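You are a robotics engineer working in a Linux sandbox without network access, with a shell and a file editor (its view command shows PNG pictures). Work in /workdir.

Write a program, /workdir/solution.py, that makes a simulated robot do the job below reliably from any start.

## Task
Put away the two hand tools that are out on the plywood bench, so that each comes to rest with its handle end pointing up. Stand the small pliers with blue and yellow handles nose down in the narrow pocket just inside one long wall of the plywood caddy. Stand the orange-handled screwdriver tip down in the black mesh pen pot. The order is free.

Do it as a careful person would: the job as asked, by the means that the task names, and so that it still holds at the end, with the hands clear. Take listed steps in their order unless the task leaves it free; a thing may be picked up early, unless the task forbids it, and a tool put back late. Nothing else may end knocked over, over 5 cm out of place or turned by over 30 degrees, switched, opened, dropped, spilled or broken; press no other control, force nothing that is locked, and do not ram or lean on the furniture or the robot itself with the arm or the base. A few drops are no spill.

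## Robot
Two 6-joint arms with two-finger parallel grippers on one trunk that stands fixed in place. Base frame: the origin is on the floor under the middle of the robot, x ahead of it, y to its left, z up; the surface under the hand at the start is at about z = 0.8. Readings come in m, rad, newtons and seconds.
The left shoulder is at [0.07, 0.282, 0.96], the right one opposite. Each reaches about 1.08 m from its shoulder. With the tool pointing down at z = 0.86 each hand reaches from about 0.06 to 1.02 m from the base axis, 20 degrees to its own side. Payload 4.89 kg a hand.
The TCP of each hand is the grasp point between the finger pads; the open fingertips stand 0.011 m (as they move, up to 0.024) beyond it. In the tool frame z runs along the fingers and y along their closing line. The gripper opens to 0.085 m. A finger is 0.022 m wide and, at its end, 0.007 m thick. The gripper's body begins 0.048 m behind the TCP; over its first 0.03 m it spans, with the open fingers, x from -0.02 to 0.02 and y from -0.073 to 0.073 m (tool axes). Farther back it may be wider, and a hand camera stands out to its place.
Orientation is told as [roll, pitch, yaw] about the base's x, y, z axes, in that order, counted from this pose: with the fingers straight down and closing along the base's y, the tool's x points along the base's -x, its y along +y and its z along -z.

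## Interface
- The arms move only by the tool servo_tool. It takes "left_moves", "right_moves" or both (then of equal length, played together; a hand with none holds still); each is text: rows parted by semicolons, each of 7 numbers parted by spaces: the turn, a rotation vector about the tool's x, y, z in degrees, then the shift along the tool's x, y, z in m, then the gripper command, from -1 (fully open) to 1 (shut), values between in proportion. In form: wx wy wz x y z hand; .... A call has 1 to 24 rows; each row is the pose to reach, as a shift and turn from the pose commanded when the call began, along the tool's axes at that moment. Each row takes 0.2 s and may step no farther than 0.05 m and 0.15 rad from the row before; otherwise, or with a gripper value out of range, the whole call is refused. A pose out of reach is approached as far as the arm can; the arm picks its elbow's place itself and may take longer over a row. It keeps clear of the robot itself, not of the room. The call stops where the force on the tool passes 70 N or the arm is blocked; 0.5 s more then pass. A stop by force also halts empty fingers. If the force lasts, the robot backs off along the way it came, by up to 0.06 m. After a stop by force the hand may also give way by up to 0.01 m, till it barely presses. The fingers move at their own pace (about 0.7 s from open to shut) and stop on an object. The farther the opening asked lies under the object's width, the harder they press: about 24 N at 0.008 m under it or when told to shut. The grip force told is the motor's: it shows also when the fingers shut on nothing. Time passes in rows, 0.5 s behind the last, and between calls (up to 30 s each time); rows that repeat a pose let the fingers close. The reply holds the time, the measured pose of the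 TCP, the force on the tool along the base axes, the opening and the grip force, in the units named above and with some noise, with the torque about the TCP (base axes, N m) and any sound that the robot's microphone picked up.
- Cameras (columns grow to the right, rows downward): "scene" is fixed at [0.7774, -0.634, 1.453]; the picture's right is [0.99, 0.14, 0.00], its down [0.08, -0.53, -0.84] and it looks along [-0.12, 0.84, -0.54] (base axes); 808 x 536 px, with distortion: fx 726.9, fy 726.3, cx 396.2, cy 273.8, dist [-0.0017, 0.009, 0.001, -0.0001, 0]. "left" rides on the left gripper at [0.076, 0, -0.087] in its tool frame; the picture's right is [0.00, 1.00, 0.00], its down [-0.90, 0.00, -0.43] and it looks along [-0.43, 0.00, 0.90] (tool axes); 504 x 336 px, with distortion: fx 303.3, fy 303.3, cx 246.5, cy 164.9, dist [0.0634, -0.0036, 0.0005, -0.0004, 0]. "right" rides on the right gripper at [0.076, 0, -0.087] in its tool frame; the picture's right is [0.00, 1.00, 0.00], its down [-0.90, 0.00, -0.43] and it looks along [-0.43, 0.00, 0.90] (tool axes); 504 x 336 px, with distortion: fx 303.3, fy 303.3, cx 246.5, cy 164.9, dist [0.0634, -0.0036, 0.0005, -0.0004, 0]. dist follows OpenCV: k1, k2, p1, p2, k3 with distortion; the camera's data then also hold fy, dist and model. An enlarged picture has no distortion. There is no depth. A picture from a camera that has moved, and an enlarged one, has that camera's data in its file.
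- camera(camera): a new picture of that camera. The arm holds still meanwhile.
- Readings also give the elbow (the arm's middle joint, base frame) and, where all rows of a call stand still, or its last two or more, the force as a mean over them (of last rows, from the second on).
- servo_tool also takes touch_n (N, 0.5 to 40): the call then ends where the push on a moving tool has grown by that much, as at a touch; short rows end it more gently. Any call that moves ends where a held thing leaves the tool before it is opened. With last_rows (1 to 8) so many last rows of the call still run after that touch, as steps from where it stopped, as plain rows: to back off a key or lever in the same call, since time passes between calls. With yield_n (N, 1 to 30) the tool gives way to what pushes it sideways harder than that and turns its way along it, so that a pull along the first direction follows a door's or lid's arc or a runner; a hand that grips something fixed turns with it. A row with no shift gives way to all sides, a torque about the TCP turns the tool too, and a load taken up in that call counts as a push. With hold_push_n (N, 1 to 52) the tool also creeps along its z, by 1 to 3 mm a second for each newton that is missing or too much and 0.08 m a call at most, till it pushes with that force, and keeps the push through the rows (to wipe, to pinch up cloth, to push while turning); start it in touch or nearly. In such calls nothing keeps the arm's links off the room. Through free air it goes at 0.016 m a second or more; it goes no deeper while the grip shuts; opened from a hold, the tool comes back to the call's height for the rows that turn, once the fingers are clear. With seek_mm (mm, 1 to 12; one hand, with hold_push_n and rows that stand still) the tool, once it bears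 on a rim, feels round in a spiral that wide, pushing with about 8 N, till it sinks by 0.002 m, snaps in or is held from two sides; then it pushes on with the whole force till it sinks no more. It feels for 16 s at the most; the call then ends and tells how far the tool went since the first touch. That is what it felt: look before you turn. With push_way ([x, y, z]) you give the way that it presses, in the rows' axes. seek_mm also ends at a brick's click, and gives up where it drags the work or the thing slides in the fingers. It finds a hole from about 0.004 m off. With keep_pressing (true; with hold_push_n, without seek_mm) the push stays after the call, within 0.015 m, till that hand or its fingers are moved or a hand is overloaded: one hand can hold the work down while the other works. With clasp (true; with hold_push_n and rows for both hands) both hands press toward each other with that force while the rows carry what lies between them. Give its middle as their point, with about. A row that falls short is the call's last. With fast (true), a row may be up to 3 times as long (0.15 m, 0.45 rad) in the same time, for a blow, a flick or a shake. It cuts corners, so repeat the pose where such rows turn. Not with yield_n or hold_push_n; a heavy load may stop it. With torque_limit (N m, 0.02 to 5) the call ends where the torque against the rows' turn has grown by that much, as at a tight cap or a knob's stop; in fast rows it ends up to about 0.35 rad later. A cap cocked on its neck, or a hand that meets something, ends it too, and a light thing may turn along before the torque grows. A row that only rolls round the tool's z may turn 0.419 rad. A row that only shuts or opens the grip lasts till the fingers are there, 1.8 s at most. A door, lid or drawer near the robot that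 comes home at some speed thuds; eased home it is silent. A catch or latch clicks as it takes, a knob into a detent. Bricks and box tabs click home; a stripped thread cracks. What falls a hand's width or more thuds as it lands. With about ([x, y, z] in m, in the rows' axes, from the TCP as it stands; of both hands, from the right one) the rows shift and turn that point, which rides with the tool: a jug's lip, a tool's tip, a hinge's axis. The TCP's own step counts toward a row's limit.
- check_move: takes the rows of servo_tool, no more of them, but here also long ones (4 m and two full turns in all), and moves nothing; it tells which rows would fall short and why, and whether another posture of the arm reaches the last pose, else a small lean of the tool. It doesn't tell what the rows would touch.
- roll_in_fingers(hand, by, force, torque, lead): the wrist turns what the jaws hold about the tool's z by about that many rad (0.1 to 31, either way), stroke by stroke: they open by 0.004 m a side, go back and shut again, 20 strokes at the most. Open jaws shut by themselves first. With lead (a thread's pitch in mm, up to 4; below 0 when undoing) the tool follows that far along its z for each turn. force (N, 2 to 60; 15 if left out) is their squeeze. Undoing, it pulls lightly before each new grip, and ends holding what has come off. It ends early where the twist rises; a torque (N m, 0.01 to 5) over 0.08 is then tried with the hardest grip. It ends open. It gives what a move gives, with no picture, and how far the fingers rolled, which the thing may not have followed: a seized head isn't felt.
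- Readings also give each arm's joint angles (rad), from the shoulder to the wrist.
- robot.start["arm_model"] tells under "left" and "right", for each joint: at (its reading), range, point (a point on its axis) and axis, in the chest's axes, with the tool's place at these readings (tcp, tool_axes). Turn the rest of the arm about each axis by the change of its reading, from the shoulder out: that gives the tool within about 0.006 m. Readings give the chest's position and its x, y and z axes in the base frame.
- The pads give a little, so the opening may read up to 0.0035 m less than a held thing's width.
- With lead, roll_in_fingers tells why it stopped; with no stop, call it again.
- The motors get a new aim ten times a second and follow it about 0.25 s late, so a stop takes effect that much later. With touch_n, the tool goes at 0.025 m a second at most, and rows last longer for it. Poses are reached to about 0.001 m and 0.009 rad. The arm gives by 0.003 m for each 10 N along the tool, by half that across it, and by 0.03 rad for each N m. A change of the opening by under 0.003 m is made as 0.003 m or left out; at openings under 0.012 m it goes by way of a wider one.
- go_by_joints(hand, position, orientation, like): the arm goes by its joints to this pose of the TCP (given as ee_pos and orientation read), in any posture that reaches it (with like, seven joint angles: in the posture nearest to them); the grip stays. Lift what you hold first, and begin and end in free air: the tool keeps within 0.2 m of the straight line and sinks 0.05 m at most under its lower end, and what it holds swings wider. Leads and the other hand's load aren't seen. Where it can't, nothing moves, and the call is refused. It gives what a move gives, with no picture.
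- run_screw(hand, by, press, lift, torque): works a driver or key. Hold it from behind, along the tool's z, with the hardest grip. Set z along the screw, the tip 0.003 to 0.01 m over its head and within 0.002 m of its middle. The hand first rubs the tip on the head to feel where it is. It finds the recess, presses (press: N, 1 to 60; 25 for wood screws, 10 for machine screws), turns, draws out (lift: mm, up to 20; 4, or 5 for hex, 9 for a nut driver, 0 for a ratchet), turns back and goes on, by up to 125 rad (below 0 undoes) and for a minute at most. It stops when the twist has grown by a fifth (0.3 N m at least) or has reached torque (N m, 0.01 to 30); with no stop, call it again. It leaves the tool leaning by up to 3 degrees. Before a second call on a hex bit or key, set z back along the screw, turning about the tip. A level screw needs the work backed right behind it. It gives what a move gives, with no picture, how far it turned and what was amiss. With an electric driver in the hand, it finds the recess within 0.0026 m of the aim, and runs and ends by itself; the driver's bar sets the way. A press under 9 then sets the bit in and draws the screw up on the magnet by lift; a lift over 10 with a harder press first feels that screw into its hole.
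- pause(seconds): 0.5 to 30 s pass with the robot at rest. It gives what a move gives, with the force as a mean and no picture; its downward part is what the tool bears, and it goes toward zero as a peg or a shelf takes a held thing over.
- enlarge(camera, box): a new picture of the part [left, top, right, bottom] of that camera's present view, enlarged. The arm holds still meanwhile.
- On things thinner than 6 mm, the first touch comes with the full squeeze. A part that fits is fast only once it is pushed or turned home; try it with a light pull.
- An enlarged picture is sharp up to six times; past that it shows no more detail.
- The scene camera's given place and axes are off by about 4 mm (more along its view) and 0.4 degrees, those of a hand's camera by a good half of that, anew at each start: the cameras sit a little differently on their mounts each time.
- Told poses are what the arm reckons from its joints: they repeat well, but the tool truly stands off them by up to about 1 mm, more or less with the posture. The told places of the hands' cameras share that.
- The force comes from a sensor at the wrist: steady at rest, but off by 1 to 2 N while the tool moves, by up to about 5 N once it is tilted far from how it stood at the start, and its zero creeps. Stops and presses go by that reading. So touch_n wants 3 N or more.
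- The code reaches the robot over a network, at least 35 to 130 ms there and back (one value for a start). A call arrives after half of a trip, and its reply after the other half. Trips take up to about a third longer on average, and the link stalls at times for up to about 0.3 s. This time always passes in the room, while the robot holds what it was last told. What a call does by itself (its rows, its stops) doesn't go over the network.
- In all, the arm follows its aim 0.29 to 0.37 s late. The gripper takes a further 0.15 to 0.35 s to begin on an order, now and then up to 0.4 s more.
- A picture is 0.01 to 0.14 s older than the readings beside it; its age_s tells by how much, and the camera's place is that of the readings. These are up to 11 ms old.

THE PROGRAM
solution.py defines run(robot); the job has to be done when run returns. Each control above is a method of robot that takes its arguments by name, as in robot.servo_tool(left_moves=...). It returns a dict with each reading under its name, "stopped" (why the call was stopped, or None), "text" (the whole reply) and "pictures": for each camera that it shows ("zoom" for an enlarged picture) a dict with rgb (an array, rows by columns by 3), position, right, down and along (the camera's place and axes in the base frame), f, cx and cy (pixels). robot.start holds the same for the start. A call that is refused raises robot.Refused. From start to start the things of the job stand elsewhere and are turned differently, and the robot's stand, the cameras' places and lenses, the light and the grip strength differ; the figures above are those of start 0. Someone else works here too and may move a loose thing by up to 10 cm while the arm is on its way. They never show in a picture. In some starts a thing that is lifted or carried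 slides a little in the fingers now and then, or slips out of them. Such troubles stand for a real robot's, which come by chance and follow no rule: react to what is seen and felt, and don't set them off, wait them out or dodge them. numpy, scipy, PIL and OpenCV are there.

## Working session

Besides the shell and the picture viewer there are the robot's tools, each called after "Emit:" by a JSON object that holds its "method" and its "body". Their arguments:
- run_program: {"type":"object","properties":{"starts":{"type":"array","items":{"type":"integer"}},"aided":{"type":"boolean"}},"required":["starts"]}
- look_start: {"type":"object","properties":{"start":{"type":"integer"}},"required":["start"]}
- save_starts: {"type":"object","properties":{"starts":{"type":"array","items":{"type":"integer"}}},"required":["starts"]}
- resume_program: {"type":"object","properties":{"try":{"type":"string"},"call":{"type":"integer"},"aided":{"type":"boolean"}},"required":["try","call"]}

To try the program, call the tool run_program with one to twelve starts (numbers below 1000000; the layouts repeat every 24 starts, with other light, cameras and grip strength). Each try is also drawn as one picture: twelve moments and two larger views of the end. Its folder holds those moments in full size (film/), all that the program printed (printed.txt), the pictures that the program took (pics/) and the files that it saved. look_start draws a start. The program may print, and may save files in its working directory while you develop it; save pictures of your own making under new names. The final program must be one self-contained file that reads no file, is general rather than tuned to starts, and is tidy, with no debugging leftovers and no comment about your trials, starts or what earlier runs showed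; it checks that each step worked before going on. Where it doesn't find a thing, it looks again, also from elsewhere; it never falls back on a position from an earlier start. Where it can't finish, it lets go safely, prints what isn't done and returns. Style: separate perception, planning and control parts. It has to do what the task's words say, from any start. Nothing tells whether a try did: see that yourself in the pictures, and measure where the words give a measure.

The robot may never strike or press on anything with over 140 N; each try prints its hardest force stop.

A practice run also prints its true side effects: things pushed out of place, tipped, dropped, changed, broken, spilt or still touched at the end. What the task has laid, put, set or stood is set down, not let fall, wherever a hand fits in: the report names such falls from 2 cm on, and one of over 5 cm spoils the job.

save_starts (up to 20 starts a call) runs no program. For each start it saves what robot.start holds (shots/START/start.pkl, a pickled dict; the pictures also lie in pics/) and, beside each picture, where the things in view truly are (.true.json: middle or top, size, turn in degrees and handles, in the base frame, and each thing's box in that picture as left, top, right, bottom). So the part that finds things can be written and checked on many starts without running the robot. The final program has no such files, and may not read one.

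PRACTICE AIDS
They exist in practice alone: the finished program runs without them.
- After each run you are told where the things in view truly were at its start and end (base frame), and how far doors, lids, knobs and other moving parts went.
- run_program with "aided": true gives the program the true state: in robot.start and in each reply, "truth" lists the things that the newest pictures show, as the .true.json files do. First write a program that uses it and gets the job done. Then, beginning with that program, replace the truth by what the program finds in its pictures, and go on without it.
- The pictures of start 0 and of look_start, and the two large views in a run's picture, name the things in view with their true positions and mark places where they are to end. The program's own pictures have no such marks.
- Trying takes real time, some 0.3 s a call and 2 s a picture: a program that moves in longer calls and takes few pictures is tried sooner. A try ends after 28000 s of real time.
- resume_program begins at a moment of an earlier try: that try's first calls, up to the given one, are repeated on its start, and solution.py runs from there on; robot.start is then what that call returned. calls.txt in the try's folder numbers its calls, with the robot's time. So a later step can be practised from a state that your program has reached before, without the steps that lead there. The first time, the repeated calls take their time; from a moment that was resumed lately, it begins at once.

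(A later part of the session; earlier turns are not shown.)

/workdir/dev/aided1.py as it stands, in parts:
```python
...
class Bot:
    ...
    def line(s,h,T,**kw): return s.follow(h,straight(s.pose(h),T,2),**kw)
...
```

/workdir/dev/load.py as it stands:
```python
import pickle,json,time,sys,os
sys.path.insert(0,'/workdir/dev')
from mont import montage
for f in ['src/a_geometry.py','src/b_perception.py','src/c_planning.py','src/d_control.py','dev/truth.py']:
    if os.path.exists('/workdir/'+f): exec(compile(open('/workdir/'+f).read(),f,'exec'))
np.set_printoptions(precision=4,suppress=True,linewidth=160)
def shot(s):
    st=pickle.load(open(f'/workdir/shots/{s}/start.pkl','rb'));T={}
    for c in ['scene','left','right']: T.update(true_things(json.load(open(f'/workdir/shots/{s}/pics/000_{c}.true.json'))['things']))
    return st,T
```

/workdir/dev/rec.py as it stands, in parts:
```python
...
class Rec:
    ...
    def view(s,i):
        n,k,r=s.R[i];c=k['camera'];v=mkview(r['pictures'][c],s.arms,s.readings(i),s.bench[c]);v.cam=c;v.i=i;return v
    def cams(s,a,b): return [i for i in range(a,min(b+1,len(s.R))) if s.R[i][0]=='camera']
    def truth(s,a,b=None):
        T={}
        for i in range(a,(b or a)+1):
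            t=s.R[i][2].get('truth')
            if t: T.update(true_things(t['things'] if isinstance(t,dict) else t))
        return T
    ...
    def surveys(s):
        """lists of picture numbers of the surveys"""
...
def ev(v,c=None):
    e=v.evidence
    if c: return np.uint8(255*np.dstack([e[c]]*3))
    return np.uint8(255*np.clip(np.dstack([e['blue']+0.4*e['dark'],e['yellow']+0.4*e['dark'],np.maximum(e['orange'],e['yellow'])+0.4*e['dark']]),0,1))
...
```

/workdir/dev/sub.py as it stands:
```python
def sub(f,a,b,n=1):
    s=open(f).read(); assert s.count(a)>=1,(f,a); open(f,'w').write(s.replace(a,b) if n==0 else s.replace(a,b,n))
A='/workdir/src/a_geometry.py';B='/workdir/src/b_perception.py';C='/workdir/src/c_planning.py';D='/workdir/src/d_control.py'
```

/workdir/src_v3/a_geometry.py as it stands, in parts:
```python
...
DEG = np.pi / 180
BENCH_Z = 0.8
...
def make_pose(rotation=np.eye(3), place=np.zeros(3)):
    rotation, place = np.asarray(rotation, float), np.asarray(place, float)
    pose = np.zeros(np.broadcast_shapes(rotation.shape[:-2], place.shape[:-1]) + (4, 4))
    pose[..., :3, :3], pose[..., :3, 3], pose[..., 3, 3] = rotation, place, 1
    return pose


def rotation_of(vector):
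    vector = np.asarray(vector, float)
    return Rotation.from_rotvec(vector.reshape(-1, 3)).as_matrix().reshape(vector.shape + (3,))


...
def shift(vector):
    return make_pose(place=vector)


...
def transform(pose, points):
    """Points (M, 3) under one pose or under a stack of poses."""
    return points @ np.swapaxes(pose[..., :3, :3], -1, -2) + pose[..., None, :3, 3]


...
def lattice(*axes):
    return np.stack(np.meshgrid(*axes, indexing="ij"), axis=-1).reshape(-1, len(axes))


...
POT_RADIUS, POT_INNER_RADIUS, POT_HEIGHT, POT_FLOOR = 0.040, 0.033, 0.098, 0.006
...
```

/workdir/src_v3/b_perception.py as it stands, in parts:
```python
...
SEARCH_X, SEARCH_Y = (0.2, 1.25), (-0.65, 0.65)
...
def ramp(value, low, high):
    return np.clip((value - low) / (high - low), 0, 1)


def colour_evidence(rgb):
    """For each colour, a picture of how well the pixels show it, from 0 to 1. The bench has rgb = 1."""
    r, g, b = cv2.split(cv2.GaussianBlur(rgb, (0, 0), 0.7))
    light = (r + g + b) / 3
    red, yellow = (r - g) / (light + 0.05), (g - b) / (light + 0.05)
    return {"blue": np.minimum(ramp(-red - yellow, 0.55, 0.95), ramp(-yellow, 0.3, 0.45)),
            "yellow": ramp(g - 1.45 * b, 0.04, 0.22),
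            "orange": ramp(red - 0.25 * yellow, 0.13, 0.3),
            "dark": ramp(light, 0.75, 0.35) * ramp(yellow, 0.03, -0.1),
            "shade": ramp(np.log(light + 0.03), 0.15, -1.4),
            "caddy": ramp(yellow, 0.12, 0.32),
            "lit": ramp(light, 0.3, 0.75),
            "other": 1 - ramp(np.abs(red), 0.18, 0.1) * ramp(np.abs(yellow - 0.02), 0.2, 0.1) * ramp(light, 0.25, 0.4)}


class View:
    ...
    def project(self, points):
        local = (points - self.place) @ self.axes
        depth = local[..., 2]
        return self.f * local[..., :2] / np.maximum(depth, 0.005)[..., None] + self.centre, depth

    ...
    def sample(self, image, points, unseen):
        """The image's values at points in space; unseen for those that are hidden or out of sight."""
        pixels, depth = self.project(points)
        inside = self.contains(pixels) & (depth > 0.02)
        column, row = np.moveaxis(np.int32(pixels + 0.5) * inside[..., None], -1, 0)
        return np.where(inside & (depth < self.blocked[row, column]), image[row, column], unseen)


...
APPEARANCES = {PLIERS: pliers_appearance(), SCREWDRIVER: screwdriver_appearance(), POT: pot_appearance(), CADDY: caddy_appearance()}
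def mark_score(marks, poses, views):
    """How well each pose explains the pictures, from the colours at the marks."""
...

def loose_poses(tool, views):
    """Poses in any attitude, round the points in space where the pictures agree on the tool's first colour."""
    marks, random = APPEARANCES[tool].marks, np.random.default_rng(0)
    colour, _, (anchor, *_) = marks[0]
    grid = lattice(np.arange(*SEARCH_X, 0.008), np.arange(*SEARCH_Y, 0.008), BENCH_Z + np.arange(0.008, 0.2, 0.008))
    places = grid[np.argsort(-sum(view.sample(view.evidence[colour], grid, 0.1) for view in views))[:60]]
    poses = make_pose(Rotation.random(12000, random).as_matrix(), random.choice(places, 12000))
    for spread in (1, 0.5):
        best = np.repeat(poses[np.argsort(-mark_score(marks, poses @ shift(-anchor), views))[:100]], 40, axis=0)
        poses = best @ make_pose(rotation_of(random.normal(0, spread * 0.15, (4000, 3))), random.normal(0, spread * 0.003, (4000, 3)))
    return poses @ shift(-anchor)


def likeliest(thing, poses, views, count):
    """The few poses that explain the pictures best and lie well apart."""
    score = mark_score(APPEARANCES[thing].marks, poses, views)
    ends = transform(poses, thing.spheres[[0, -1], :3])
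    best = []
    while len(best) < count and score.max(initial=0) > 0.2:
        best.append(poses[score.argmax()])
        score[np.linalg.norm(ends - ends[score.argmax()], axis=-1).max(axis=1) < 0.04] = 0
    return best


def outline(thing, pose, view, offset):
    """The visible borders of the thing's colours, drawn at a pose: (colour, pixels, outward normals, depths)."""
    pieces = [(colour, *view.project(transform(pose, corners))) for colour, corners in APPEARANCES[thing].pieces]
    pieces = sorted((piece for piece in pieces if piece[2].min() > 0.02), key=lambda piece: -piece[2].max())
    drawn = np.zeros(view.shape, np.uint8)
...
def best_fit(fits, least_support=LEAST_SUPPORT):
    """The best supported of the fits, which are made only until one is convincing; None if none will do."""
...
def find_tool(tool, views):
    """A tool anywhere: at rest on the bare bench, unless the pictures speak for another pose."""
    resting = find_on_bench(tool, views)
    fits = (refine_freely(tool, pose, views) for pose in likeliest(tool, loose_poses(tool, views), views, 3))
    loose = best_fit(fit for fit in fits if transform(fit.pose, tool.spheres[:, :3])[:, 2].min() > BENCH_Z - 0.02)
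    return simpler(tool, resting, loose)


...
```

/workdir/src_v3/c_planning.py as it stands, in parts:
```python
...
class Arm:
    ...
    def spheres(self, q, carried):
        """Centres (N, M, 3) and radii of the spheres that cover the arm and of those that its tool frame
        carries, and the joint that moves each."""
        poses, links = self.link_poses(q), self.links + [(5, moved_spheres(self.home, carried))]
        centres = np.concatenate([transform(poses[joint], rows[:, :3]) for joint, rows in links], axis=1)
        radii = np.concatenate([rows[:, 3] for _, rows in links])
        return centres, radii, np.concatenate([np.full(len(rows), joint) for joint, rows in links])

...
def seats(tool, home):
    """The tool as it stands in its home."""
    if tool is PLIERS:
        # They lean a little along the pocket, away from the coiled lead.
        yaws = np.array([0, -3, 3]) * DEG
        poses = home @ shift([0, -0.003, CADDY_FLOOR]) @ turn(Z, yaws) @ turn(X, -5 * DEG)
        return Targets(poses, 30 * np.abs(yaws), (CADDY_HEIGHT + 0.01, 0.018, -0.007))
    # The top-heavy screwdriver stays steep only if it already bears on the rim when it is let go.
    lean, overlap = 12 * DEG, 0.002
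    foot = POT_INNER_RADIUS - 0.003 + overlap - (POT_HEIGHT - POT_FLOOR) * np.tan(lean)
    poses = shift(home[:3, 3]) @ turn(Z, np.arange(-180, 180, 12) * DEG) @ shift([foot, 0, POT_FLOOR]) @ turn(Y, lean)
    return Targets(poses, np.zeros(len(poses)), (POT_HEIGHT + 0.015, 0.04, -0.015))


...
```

```bash
cd /workdir && cat dev/lg.sh; grep -n -E '\[(16[5-9]|17[0-9]|18[0-2])\]|find_in_hand|SETBACK' runs/015_start32/log.txt | cut -c1-200 | tail -50
```

```text
#!/bin/bash
# log without the survey moves and camera lines
awk '/^survey/{s=1;print;next} /^[a-z]/{s=0} {if(!(s && /^   \[/) && !/camera \{/ && !/find_on_bench (pliers|screw)/ && !/^(lift|carry|choose_pick|insert) /)print}' /workdir/runs/$1/log.txt | sed -e 's/stopped in row/row/; s/ (left hand)//; s/ (right hand)//; s/the force on the tool changed by as much as was asked.*/TOUCH/; s/; the commanded.*//; s/stop=None//; s/  */ /g; s/ (0\.[0-9]s)//' | cut -c1-${2:-170}
43: SETBACK in lift: the left hand's move ended early: stopped in row 6 (left hand): the held thing left the tool; the commanded pose is now the measured one
44: SETBACK in take: the left hand's move ended early: stopped in row 6 (left hand): the held thing left the tool; the commanded pose is now the measured one
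90:  find_in_hand pliers: sup=0.86 ext=0.30 [ 0.5435 -0.0074  0.8318] z[-0.877 -0.48   0.008] y[ 0.48  -0.877  0.014] (0.0s)
95: SETBACK in carry: the right hand's move ended early: stopped in row 6 (right hand): the held thing left the tool; the commanded pose is now the measured one
96: SETBACK in insert: the right hand's move ended early: stopped in row 6 (right hand): the held thing left the tool; the commanded pose is now the measured one
143:  find_in_hand pliers: sup=0.86 ext=0.30 [0.6063 0.0076 0.8312] z[-0.497 -0.868  0.008] y[ 0.868 -0.496  0.009] (0.1s)
148: SETBACK in carry: the right hand's move ended early: stopped in row 5 (right hand): the held thing left the tool; the commanded pose is now the measured one
149: SETBACK in insert: the right hand's move ended early: stopped in row 5 (right hand): the held thing left the tool; the commanded pose is now the measured one
196:  find_in_hand pliers: sup=0.84 ext=0.29 [0.6523 0.0149 0.8306] z[-0.062 -0.998  0.01 ] y[ 0.998 -0.061  0.028] (0.0s)
203:  find_in_hand pliers: sup=0.90 ext=0.32 [0.9117 0.0159 0.8784] z[0.032 0.105 0.994] y[ 0.019  0.994 -0.106] (0.0s)
207:  find_in_hand pliers: sup=0.84 ext=0.33 [0.921  0.0163 0.8792] z[-0.003  0.084  0.996] y[-0.     0.996 -0.084] (0.0s)
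211:  find_in_hand pliers: sup=0.84 ext=0.33 [0.9218 0.0162 0.8201] z[-0.009  0.085  0.996] y[-0.004  0.996 -0.085] (0.0s)
263:  find_in_hand screwdriver: sup=0.79 ext=0.39 [0.6409 0.2117 0.8367] z[-0.991 -0.133  0.033] y[ 0.134 -0.991  0.01 ] (0.0s)
268: SETBACK in carry: the right hand's move ended early: stopped in row 7 (right hand): the held thing left the tool; the commanded pose is now the measured one
269: SETBACK in insert: the right hand's move ended early: stopped in row 7 (right hand): the held thing left the tool; the commanded pose is now the measured one
320:   [165] t=313.8 right rows=10 pos=[ 0.4344 -0.3401  1.2118] open=0.0853 F=[-1.3, 1.9, 0.2] stop=None 
324:   [166] t=316.2 left rows=1 pos=[0.4348 0.3402 1.2122] open=0.0465 F=[-0.4, 0.2, 0.3] stop=None 
325:   [167] t=319.9 left rows=15 pos=[0.5821 0.3024 0.8805] open=0.0465 F=[-1.2, 0.5, 0.3] stop=None 
326:   [168] camera {'camera': 'left'}
327:   [169] camera {'camera': 'right'}
328:   [170] camera {'camera': 'scene'}
334:   [171] t=322.4 left rows=3 pos=[0.585  0.3036 0.8808] open=0.0465 F=[-0.6, 0.2, 0.3] stop=None 
335:   [172] t=326.3 left rows=16 pos=[0.5961 0.2916 0.8285] open=0.0465 F=[-0.6, -0.3, 0.2] stop=None 
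336:   [173] camera {'camera': 'left'}
337:   [174] camera {'camera': 'right'}
338:   [175] camera {'camera': 'scene'}
343:   [176] t=329.1 left rows=1 pos=[0.5961 0.2916 0.8287] open=0.0304 F=[-0.6, -0.3, 0.7] stop=None 
345:   [177] t=331.0 left rows=6 pos=[0.5956 0.2914 0.858 ] open=0.026 F=[-0.5, 0.6, -1.2] stop=None 
346:   [178] camera {'camera': 'left'}
347:  find_in_hand screwdriver: None (0.3s)
348: SETBACK in take: the screwdriver is no longer held as it was gripped
350:   [179] pause {'seconds': 1.0}
352:   [180] t=334.8 left rows=6 pos=[0.5956 0.2913 0.8879] open=0.026 F=[0.0, 0.5, -1.1] stop=None 
356:   [181] t=337.1 left rows=7 pos=[0.5729 0.1777 0.8708] open=0.026 F=[-0.9, -0.2, -0.2] stop=None 
358:   [182] t=339.3 left rows=24 pos=[0.5733 0.1779 0.8529] open=0.026 F=[-0.8, -0.4, -0.6] stop=stopped in row 8 (left hand): the force on the tool changed by as much as was asked; the commanded pos
418:  find_in_hand screwdriver: None (0.3s)
419: SETBACK in take: the screwdriver is no longer held as it was gripped
485: SETBACK in take: the screwdriver is not where it was seen before
543:  find_in_hand screwdriver: sup=0.74 ext=0.44 [0.7311 0.0919 0.8409] z[-0.886  0.464  0.017] y[-0.463 -0.886  0.043] (0.1s)
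552:  find_in_hand screwdriver: sup=0.52 ext=1.21 [ 0.842  -0.0697  0.9182] z[0.134 0.127 0.983] y[-0.76   0.649  0.02 ] (1.2s)
558:  find_in_hand screwdriver: sup=0.60 ext=1.17 [ 0.844  -0.077   0.8466] z[0.128 0.169 0.977] y[-0.627  0.777 -0.052] (1.1s)
622:  find_in_hand screwdriver: sup=0.75 ext=0.43 [ 0.8247 -0.0828  0.9108] z[0.499 0.495 0.711] y[-0.047  0.835 -0.548] (0.0s)
631:  find_in_hand screwdriver: sup=0.59 ext=1.13 [ 0.8422 -0.095   0.9167] z[ 0.217 -0.033  0.976] y[ 0.292  0.956 -0.033] (0.9s)
637:  find_in_hand screwdriver: sup=0.56 ext=1.07 [ 0.8426 -0.0895  0.8468] z[ 0.216 -0.047  0.975] y[ 0.275  0.961 -0.015] (1.0s)
```

```bash
cd /workdir && cat > dev/tmp.py <<'E'
exec(open('/workdir/dev/rec.py').read())
r=Rec('015_start32')
ims=[]
for i in (168,173,178,210,215):
    if r.R[i][0]=='camera':
        v=r.view(i);ims.append(np.uint8(np.clip(v.rgb[...,::-1]*1.2,0,255)))
        print(i,v.cam,[ (k,t.get('centre'),t.get('tilt'),t.get('yaw'),t.get('size')) for k,t in r.truth(i).items() if 'screw' in k])
print([(i,r.R[i][1].get('camera')) for i in r.cams(200,220)])
while len(ims)<6: ims.append(np.zeros_like(ims[0]))
cv2.imwrite('dev/m1.png',np.vstack([np.hstack(ims[:3]),np.hstack(ims[3:6])]))
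E
python dev/tmp.py
```

```text
168 left [('cross screwdriver', [0.644, 0.233, 0.812], 101, -50.0, [0.204, 0.034, 0.031])]
173 left [('cross screwdriver', [0.644, 0.233, 0.812], 101, -50.0, [0.204, 0.034, 0.031])]
178 left [('cross screwdriver', [0.642, 0.233, 0.817], 101, -52.0, [0.204, 0.034, 0.031])]
210 left [('cross screwdriver', [0.632, 0.132, 0.812], 101, -38.0, [0.204, 0.034, 0.031])]
215 right [('cross screwdriver', [0.629, 0.13, 0.821], 99, -39.0, [0.204, 0.034, 0.031])]
[(205, 'left'), (206, 'right'), (207, 'scene'), (210, 'left'), (211, 'right'), (212, 'scene'), (215, 'right')]
```

View /workdir/dev/m1.png

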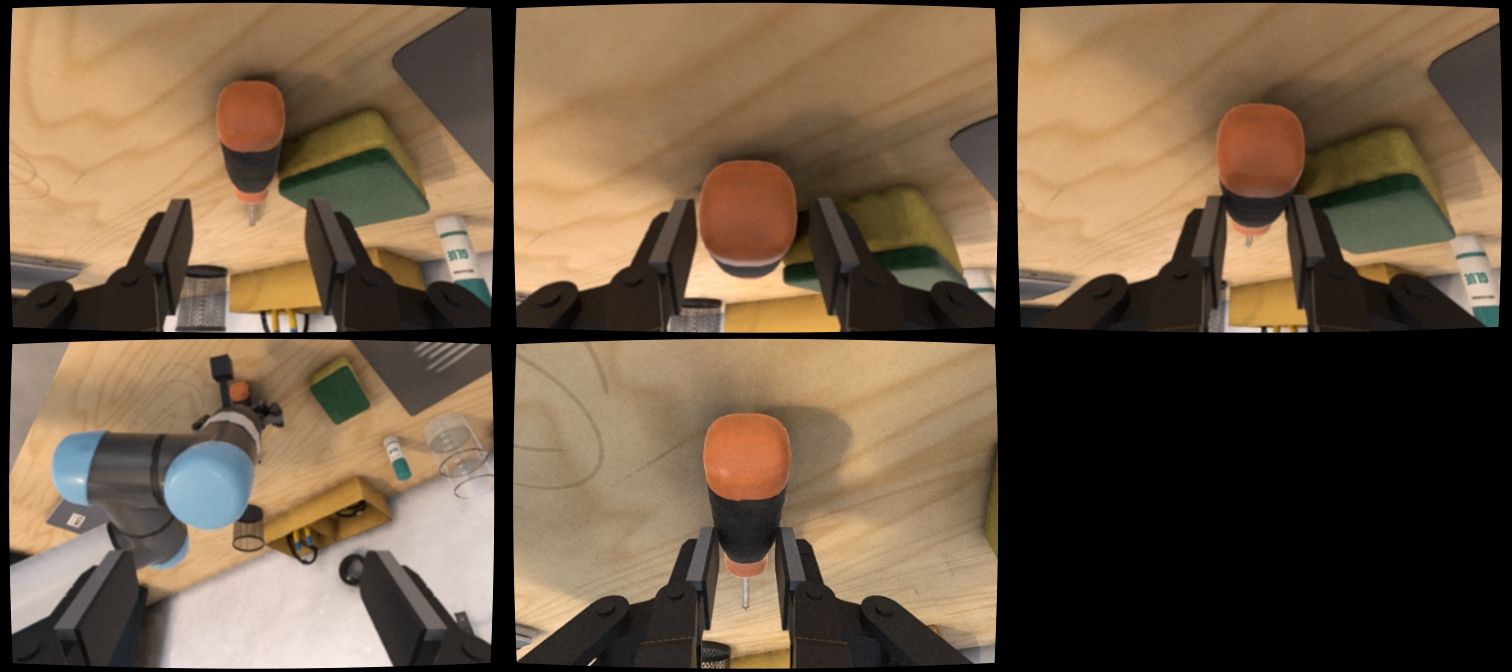

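```bash
cd /workdir && cat > dev/tmp.py <<'E'
exec(open('/workdir/dev/rec.py').read())
r=Rec('015_start55');S=r.surveys();print(S)
L=S[2][:5];V=[r.view(i) for i in L];T=r.truth(0,L[-1]);print(T['cross screwdriver'])
ims=[cv2.resize(np.uint8(np.clip(v.rgb[...,::-1]*1.2,0,255)),(378,252)) for v in V]
ims2=[cv2.resize(ev(v,'orange'),(378,252)) for v in V]
cv2.imwrite('dev/m1.png',np.vstack([np.hstack(ims),np.hstack(ims2)]))
xs,ys,zs=np.arange(*SEARCH_X, 0.008), np.arange(*SEARCH_Y, 0.008), BENCH_Z + np.arange(0.008, 0.21, 0.008)
grid=lattice(xs,ys,zs)
p=sum(v.sample(v.evidence['orange'],grid,0.1) for v in V)
for k in range(12):
    s=grid[p.argmax()];print(s,p.max());p[np.linalg.norm(grid-s,axis=1)<0.04]=0
E
python dev/tmp.py
```

```text
[[5, 3, 4, 8, 9], [31, 29, 30, 34, 35], [78, 76, 77, 81, 82, 85, 86], [110, 108, 109, 113, 114, 117, 118], [136, 134, 135, 139, 140, 143, 144], [167, 165, 166, 170, 171, 174, 175], [202, 200, 201, 205, 206, 209, 210], [242, 240, 241, 245, 246, 249, 250], [255, 253, 254, 258, 259, 262, 263], [268, 266, 267, 271, 272, 275, 276]]
{'name': 'cross screwdriver', 'centre': [0.813, -0.232, 0.905], 'size': [0.204, 0.034, 0.031], 'yaw': 96.0, 'tilt': 74, 'foot_top_z': [0.802, 1.008], 'handles': [[0.815, -0.248, 0.959]]}
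[ 0.808 -0.25   0.912] 3.8370695
[0.784 0.486 0.864] 3.1999998
[0.784 0.526 0.84 ] 3.1999998
[0.784 0.566 0.824] 3.1999998
[0.8   0.606 0.808] 3.1999998
[0.816 0.558 0.848] 3.1999998
[0.824 0.574 0.808] 3.1999998
[0.832 0.63  0.808] 3.1999998
[0.848 0.486 0.856] 3.1999998
[0.848 0.526 0.84 ] 3.1999998
[0.864 0.55  0.808] 3.1999998
[0.872 0.59  0.808] 3.1999998
```

View /workdir/dev/m1.png

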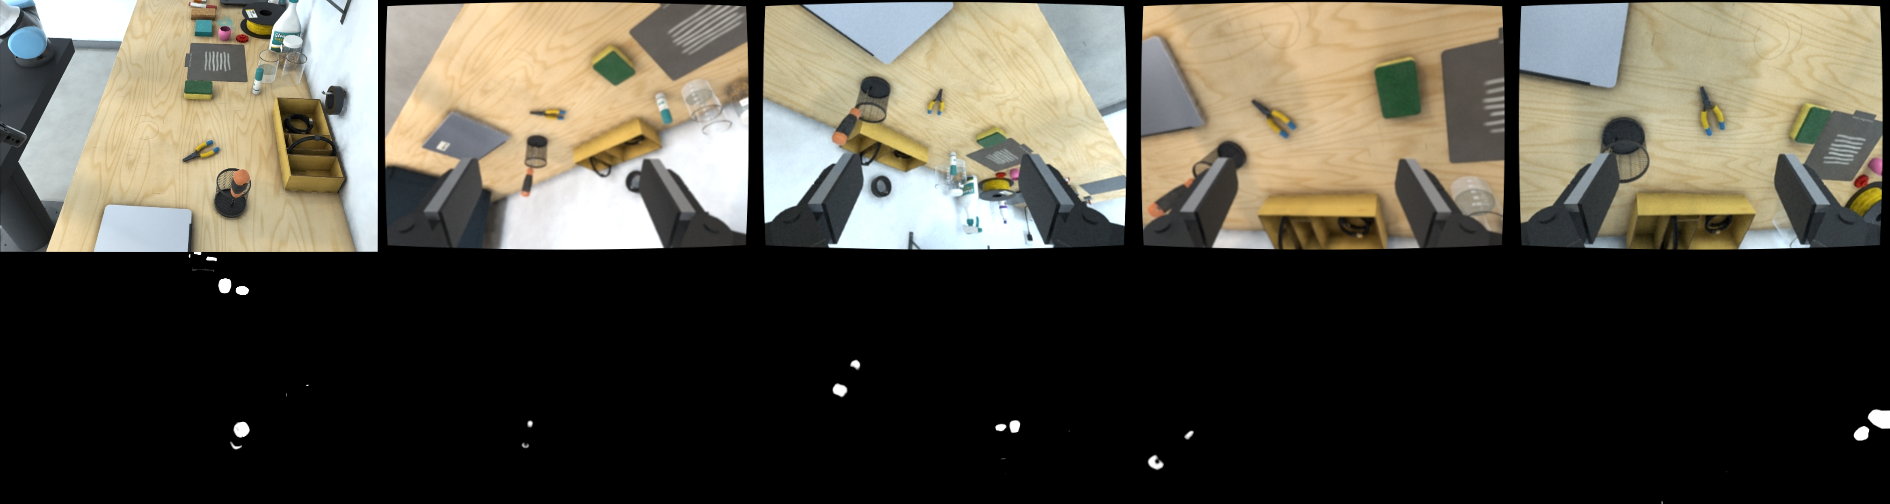

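```bash
cd /workdir && cat > dev/tmp.py <<'E'
exec(open('/workdir/dev/rec.py').read())
import glob
A=[];Bc=[]
for d in sorted(glob.glob('runs/01[45]_start*')):
    r=Rec(os.path.basename(d));S=r.surveys()
    L=S[0][:5];T=r.truth(0,L[-1])
    if 'cross screwdriver' not in T: continue
    c=np.array(T['cross screwdriver']['centre'])
    a=[];b=[]
    for i in L:
        v=r.view(i);rgb=cv2.GaussianBlur(np.float32(v.rgb)/np.float32(v.bench_colour),(0,0),0.7);R,G,Bl=cv2.split(rgb);light=(R+G+Bl)/3
        red,yel=(R-G)/(light+.05),(G-Bl)/(light+.05)
        m=cv2.erode(np.uint8(v.evidence['orange']>0.7),np.ones((2,2)))>0
        px,dd=v.project(c[None]);yy,xx=np.nonzero(m);near=np.hypot(xx-px[0,0],yy-px[0,1])<v.f*0.125/dd[0]
        a.append(np.c_[red[yy,xx],yel[yy,xx]][near]);b.append(np.c_[red[yy,xx],yel[yy,xx]][~near])
    a=np.vstack(a);b=np.vstack(b);A.append(a);Bc.append(b)
    print(d[-11:],np.percentile(a,[1,50,99],axis=0).T.round(2).tolist(),len(b))
A=np.vstack(A);Bc=np.vstack(Bc)
im=np.full((600,600,3),255,np.uint8)
for P,col in((Bc,(255,0,0)),(A,(0,100,255))):
    for p in P[::3]: 
        x,y=int(p[0]*250),int(300-p[1]*250)
        if 0<=x<600 and 0<=y<600: im[y,x]=col
for k in np.arange(0,2.4,0.5): cv2.line(im,(int(k*250),0),(int(k*250),599),(200,200,200))
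for k in np.arange(-1,1.2,0.5): cv2.line(im,(0,int(300-k*250)),(599,int(300-k*250)),(200,200,200))
cv2.imwrite('dev/m1.png',im)
E
python dev/tmp.py
```

```text
014_start26 [[0.27, 0.35, 0.58], [0.03, 0.11, 0.28]] 382
014_start30 [[0.27, 0.37, 0.57], [0.02, 0.11, 0.24]] 378
014_start32 [[0.0, 0.36, 0.49], [0.0, 0.11, 0.23]] 1357
014_start34 [[0.28, 0.37, 0.49], [0.03, 0.12, 0.23]] 1898
014_start36 [[0.28, 0.37, 0.46], [0.04, 0.14, 0.25]] 579
014_start37 [[0.27, 0.37, 0.57], [0.04, 0.14, 0.32]] 1169
014_start38 [[0.27, 0.37, 0.63], [0.02, 0.11, 0.26]] 546
014_start40 [[0.27, 0.37, 0.67], [0.03, 0.12, 0.28]] 1357
014_start41 [[0.28, 0.36, 0.58], [0.03, 0.12, 0.23]] 1522
014_start42 [[0.27, 0.38, 0.51], [0.03, 0.12, 0.28]] 1885
014_start44 [[0.27, 0.37, 0.51], [0.02, 0.11, 0.26]] 1741
014_start47 [[0.27, 0.38, 0.47], [0.03, 0.13, 0.23]] 1667
015_start32 [[0.0, 0.35, 0.49], [0.0, 0.11, 0.23]] 1367
015_start48 [[0.27, 0.38, 0.57], [0.02, 0.12, 0.26]] 293
015_start49 [[0.27, 0.39, 0.48], [0.01, 0.13, 0.24]] 1776
015_start50 [[0.26, 0.35, 0.66], [0.0, 0.1, 0.35]] 390
015_start51 [[0.27, 0.38, 0.48], [0.03, 0.14, 0.22]] 1369
015_start52 [[0.26, 0.36, 0.75], [0.02, 0.11, 0.34]] 1906
015_start53 [[0.28, 0.36, 0.59], [0.06, 0.14, 0.28]] 1025
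015_start54 [[0.28, 0.37, 0.56], [0.04, 0.12, 0.26]] 1718
015_start55 [[0.27, 0.36, 0.53], [0.04, 0.12, 0.24]] 2118
015_start56 [[0.0, 0.36, 0.52], [0.0, 0.1, 0.25]] 5820
015_start57 [[0.27, 0.38, 0.55], [0.02, 0.12, 0.28]] 2258
015_start58 [[0.27, 0.37, 0.48], [0.03, 0.12, 0.23]] 1473
```

View /workdir/dev/m1.png

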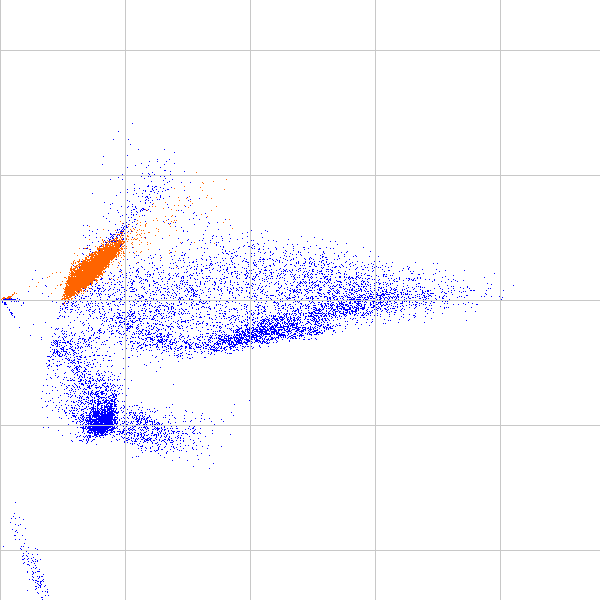

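```bash
cd /workdir && cat > dev/tmp.py <<'E'
exec(open('/workdir/dev/sub.py').read())
sub(B,'''"orange": ramp(red - 0.25 * yellow, 0.13, 0.3),''','''"orange": ramp(red - 0.25 * yellow, 0.13, 0.3) * ramp(red - yellow, 0.6, 0.42),''')
s=open(B).read()
a=s.index('def loose_poses');b=s.index('def likeliest')
s=s[:a]+'''def loose_poses(tool, views):
    """Poses in any attitude, round the points in space where the pictures agree on the tool's first colour."""
    marks, random = APPEARANCES[tool].marks, np.random.default_rng(0)
    colour = marks[0][0]
    anchors = np.vstack([points for name, weight, points in marks if name == colour and weight > 0])
    grid = lattice(np.arange(*SEARCH_X, 0.008), np.arange(*SEARCH_Y, 0.008), BENCH_Z + np.arange(0.008, tool.length + 0.01, 0.008))
    promise = sum(view.sample(view.evidence[colour], grid, 0.1) for view in views)
    found = []
    for _ in range(6):
        near = np.flatnonzero(np.linalg.norm(grid - grid[promise.argmax()], axis=1) < 0.04)
        places = random.choice(grid[near[np.argsort(-promise[near])[:12]]], 4000)
        promise[near] = 0
        poses = make_pose(Rotation.random(4000, random).as_matrix(), places) @ shift(-random.choice(anchors, 4000))
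        for spread in (1, 0.5):
            best = poses[np.argsort(-mark_score(marks, poses, views) * is_possible(tool, poses))[:25]]
            nudges = make_pose(rotation_of(random.normal(0, spread * 0.15, (40, 3))), random.normal(0, spread * 0.003, (40, 3)))
            poses = (best[:, None] @ shift(anchors.mean(axis=0)) @ nudges @ shift(-anchors.mean(axis=0))).reshape(-1, 4, 4)
        found.append(poses[is_possible(tool, poses)])
    return np.concatenate(found)


def is_possible(tool, poses):
    """Whether the tool is neither sunk into the bench nor high in the air."""
    lowest = transform(poses, tool.spheres[[0, -1], :3])[..., 2].min(axis=-1) - BENCH_Z
    return (lowest > -0.02) & (lowest < POT_HEIGHT + 0.02)


'''+s[b:]
open(B,'w').write(s)
sub(B,'''loose_poses(tool, views), views, 3))
    loose = best_fit(fit for fit in fits if transform(fit.pose, tool.spheres[:, :3])[:, 2].min() > BENCH_Z - 0.02)''','''loose_poses(tool, views), views, 4))
    loose = best_fit(fit for fit in fits if is_possible(tool, fit.pose))''')
sub(C,'lean, overlap = 12 * DEG, 0.002','lean, overlap = 12 * DEG, 0.007')
E
python dev/tmp.py && time python dev/t4.py 015_start55:0:1:2:3:4:5:6:7:8:9
```

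```text
015_start55 0 5
   caddy (0.56, array([-0. , -3.9, -0.1]))   screwd R rest: 0.81 e=[ 0 -6  0] lean=90 a=2 | loose: 0.85 e=[ 0 -5 -4] lean=88 a=3
   pliers R rest: 0.68 e=[5 2 0] lean=0 | loose: 0.66 e=[ 6  4 -3] lean=1
   pen pot (0.65, array([-1.6, -5. ,  0. ]))
015_start55 1 31
   caddy (0.56, array([-0.6, -4.2, -0.1]))   screwd R rest: 0.80 e=[ 0 -3  0] lean=90 a=0 | loose: 0.87 e=[-1 -3 -4] lean=88 a=3
   pliers R rest: 0.76 e=[  3 -13  -1] lean=89 | loose: 0.76 e=[  4 -11  -3] lean=91
   pen pot (0.65, array([-1.7, -5. ,  0. ]))
015_start55 2 78
   caddy (0.55, array([-0.2, -4.5, -0.1]))   screwd L rest: None | loose: 0.63 e=[  0 -10  -3] lean=11 a=5
   pliers R rest: 0.74 e=[  3 -13  -1] lean=89 | loose: 0.77 e=[  4 -12  -3] lean=90
   pen pot (0.67, array([-1.8, -4.6,  0. ]))
015_start55 3 110
   caddy (0.55, array([-0.1, -4.8, -0.1]))   screwd L rest: None | loose: 0.63 e=[  0 -10  -3] lean=12 a=5
   pliers R rest: 0.73 e=[-5  4 -1] lean=89 | loose: 0.75 e=[-8  1 -2] lean=91
   pen pot (0.65, array([-1.8, -4.7,  0. ]))
015_start55 4 136
   caddy (0.56, array([ 0.1, -4.7, -0.1]))   screwd L rest: None | loose: 0.64 e=[  1 -10  -4] lean=29 a=7
   pliers R rest: 0.68 e=[-8  1 -1] lean=89 | loose: 0.70 e=[-8  1 -1] lean=91
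   pen pot (0.64, array([-1.9, -3.9,  0. ]))
015_start55 5 167
   caddy (0.55, array([-0.2, -4.6, -0.1]))   screwd L rest: None | loose: 0.64 e=[-1 -4 -4] lean=34 a=3
   pliers R rest: 0.70 e=[-6  1 -1] lean=89 | loose: 0.72 e=[-6  1 -3] lean=91
   pen pot (0.63, array([-1.8, -4.3,  0. ]))
015_start55 6 202
   caddy (0.55, array([-0. , -4.8, -0.1]))   screwd L rest: None | loose: 0.46 e=[-4 -8 -4] lean=33 a=3
   pliers R rest: 0.76 e=[-9 -1 -1] lean=89 | loose: 0.74 e=[-9 -3 -1] lean=89
   pen pot (0.66, array([-1.7, -4.3,  0. ]))
015_start55 7 242
   caddy (0.5, array([-0.7, -4.7, -0.1]))   screwd L rest: None | loose: 0.63 e=[-1 -4 -4] lean=33 a=3
   pliers R rest: 0.73 e=[ 1  8 -4] lean=0 | loose: 0.72 e=[-6  0 -1] lean=11
   pen pot (0.66, array([-1.6, -4.4,  0. ]))
015_start55 8 255
   caddy (0.51, array([-0.5, -5. , -0.1]))   screwd L rest: None | loose: 0.60 e=[-1 -8 -6] lean=31 a=6
   pliers R rest: 0.72 e=[ 0  9 -4] lean=0 | loose: 0.73 e=[-6  3 -2] lean=10
   pen pot (0.66, array([-1.8, -4.2,  0. ]))
015_start55 9 268
   caddy (0.51, array([-0.3, -4.7, -0.1]))   screwd L rest: None | loose: 0.48 e=[-3 -5 -3] lean=34 a=3
   pliers R rest: 0.74 e=[ 0  8 -4] lean=0 | loose: 0.75 e=[-6  2 -2] lean=10
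   pen pot (0.66, array([-1.7, -4.5,  0. ]))
real	1m2.715s
user	1m8.543s
sys	0m0.723s
```

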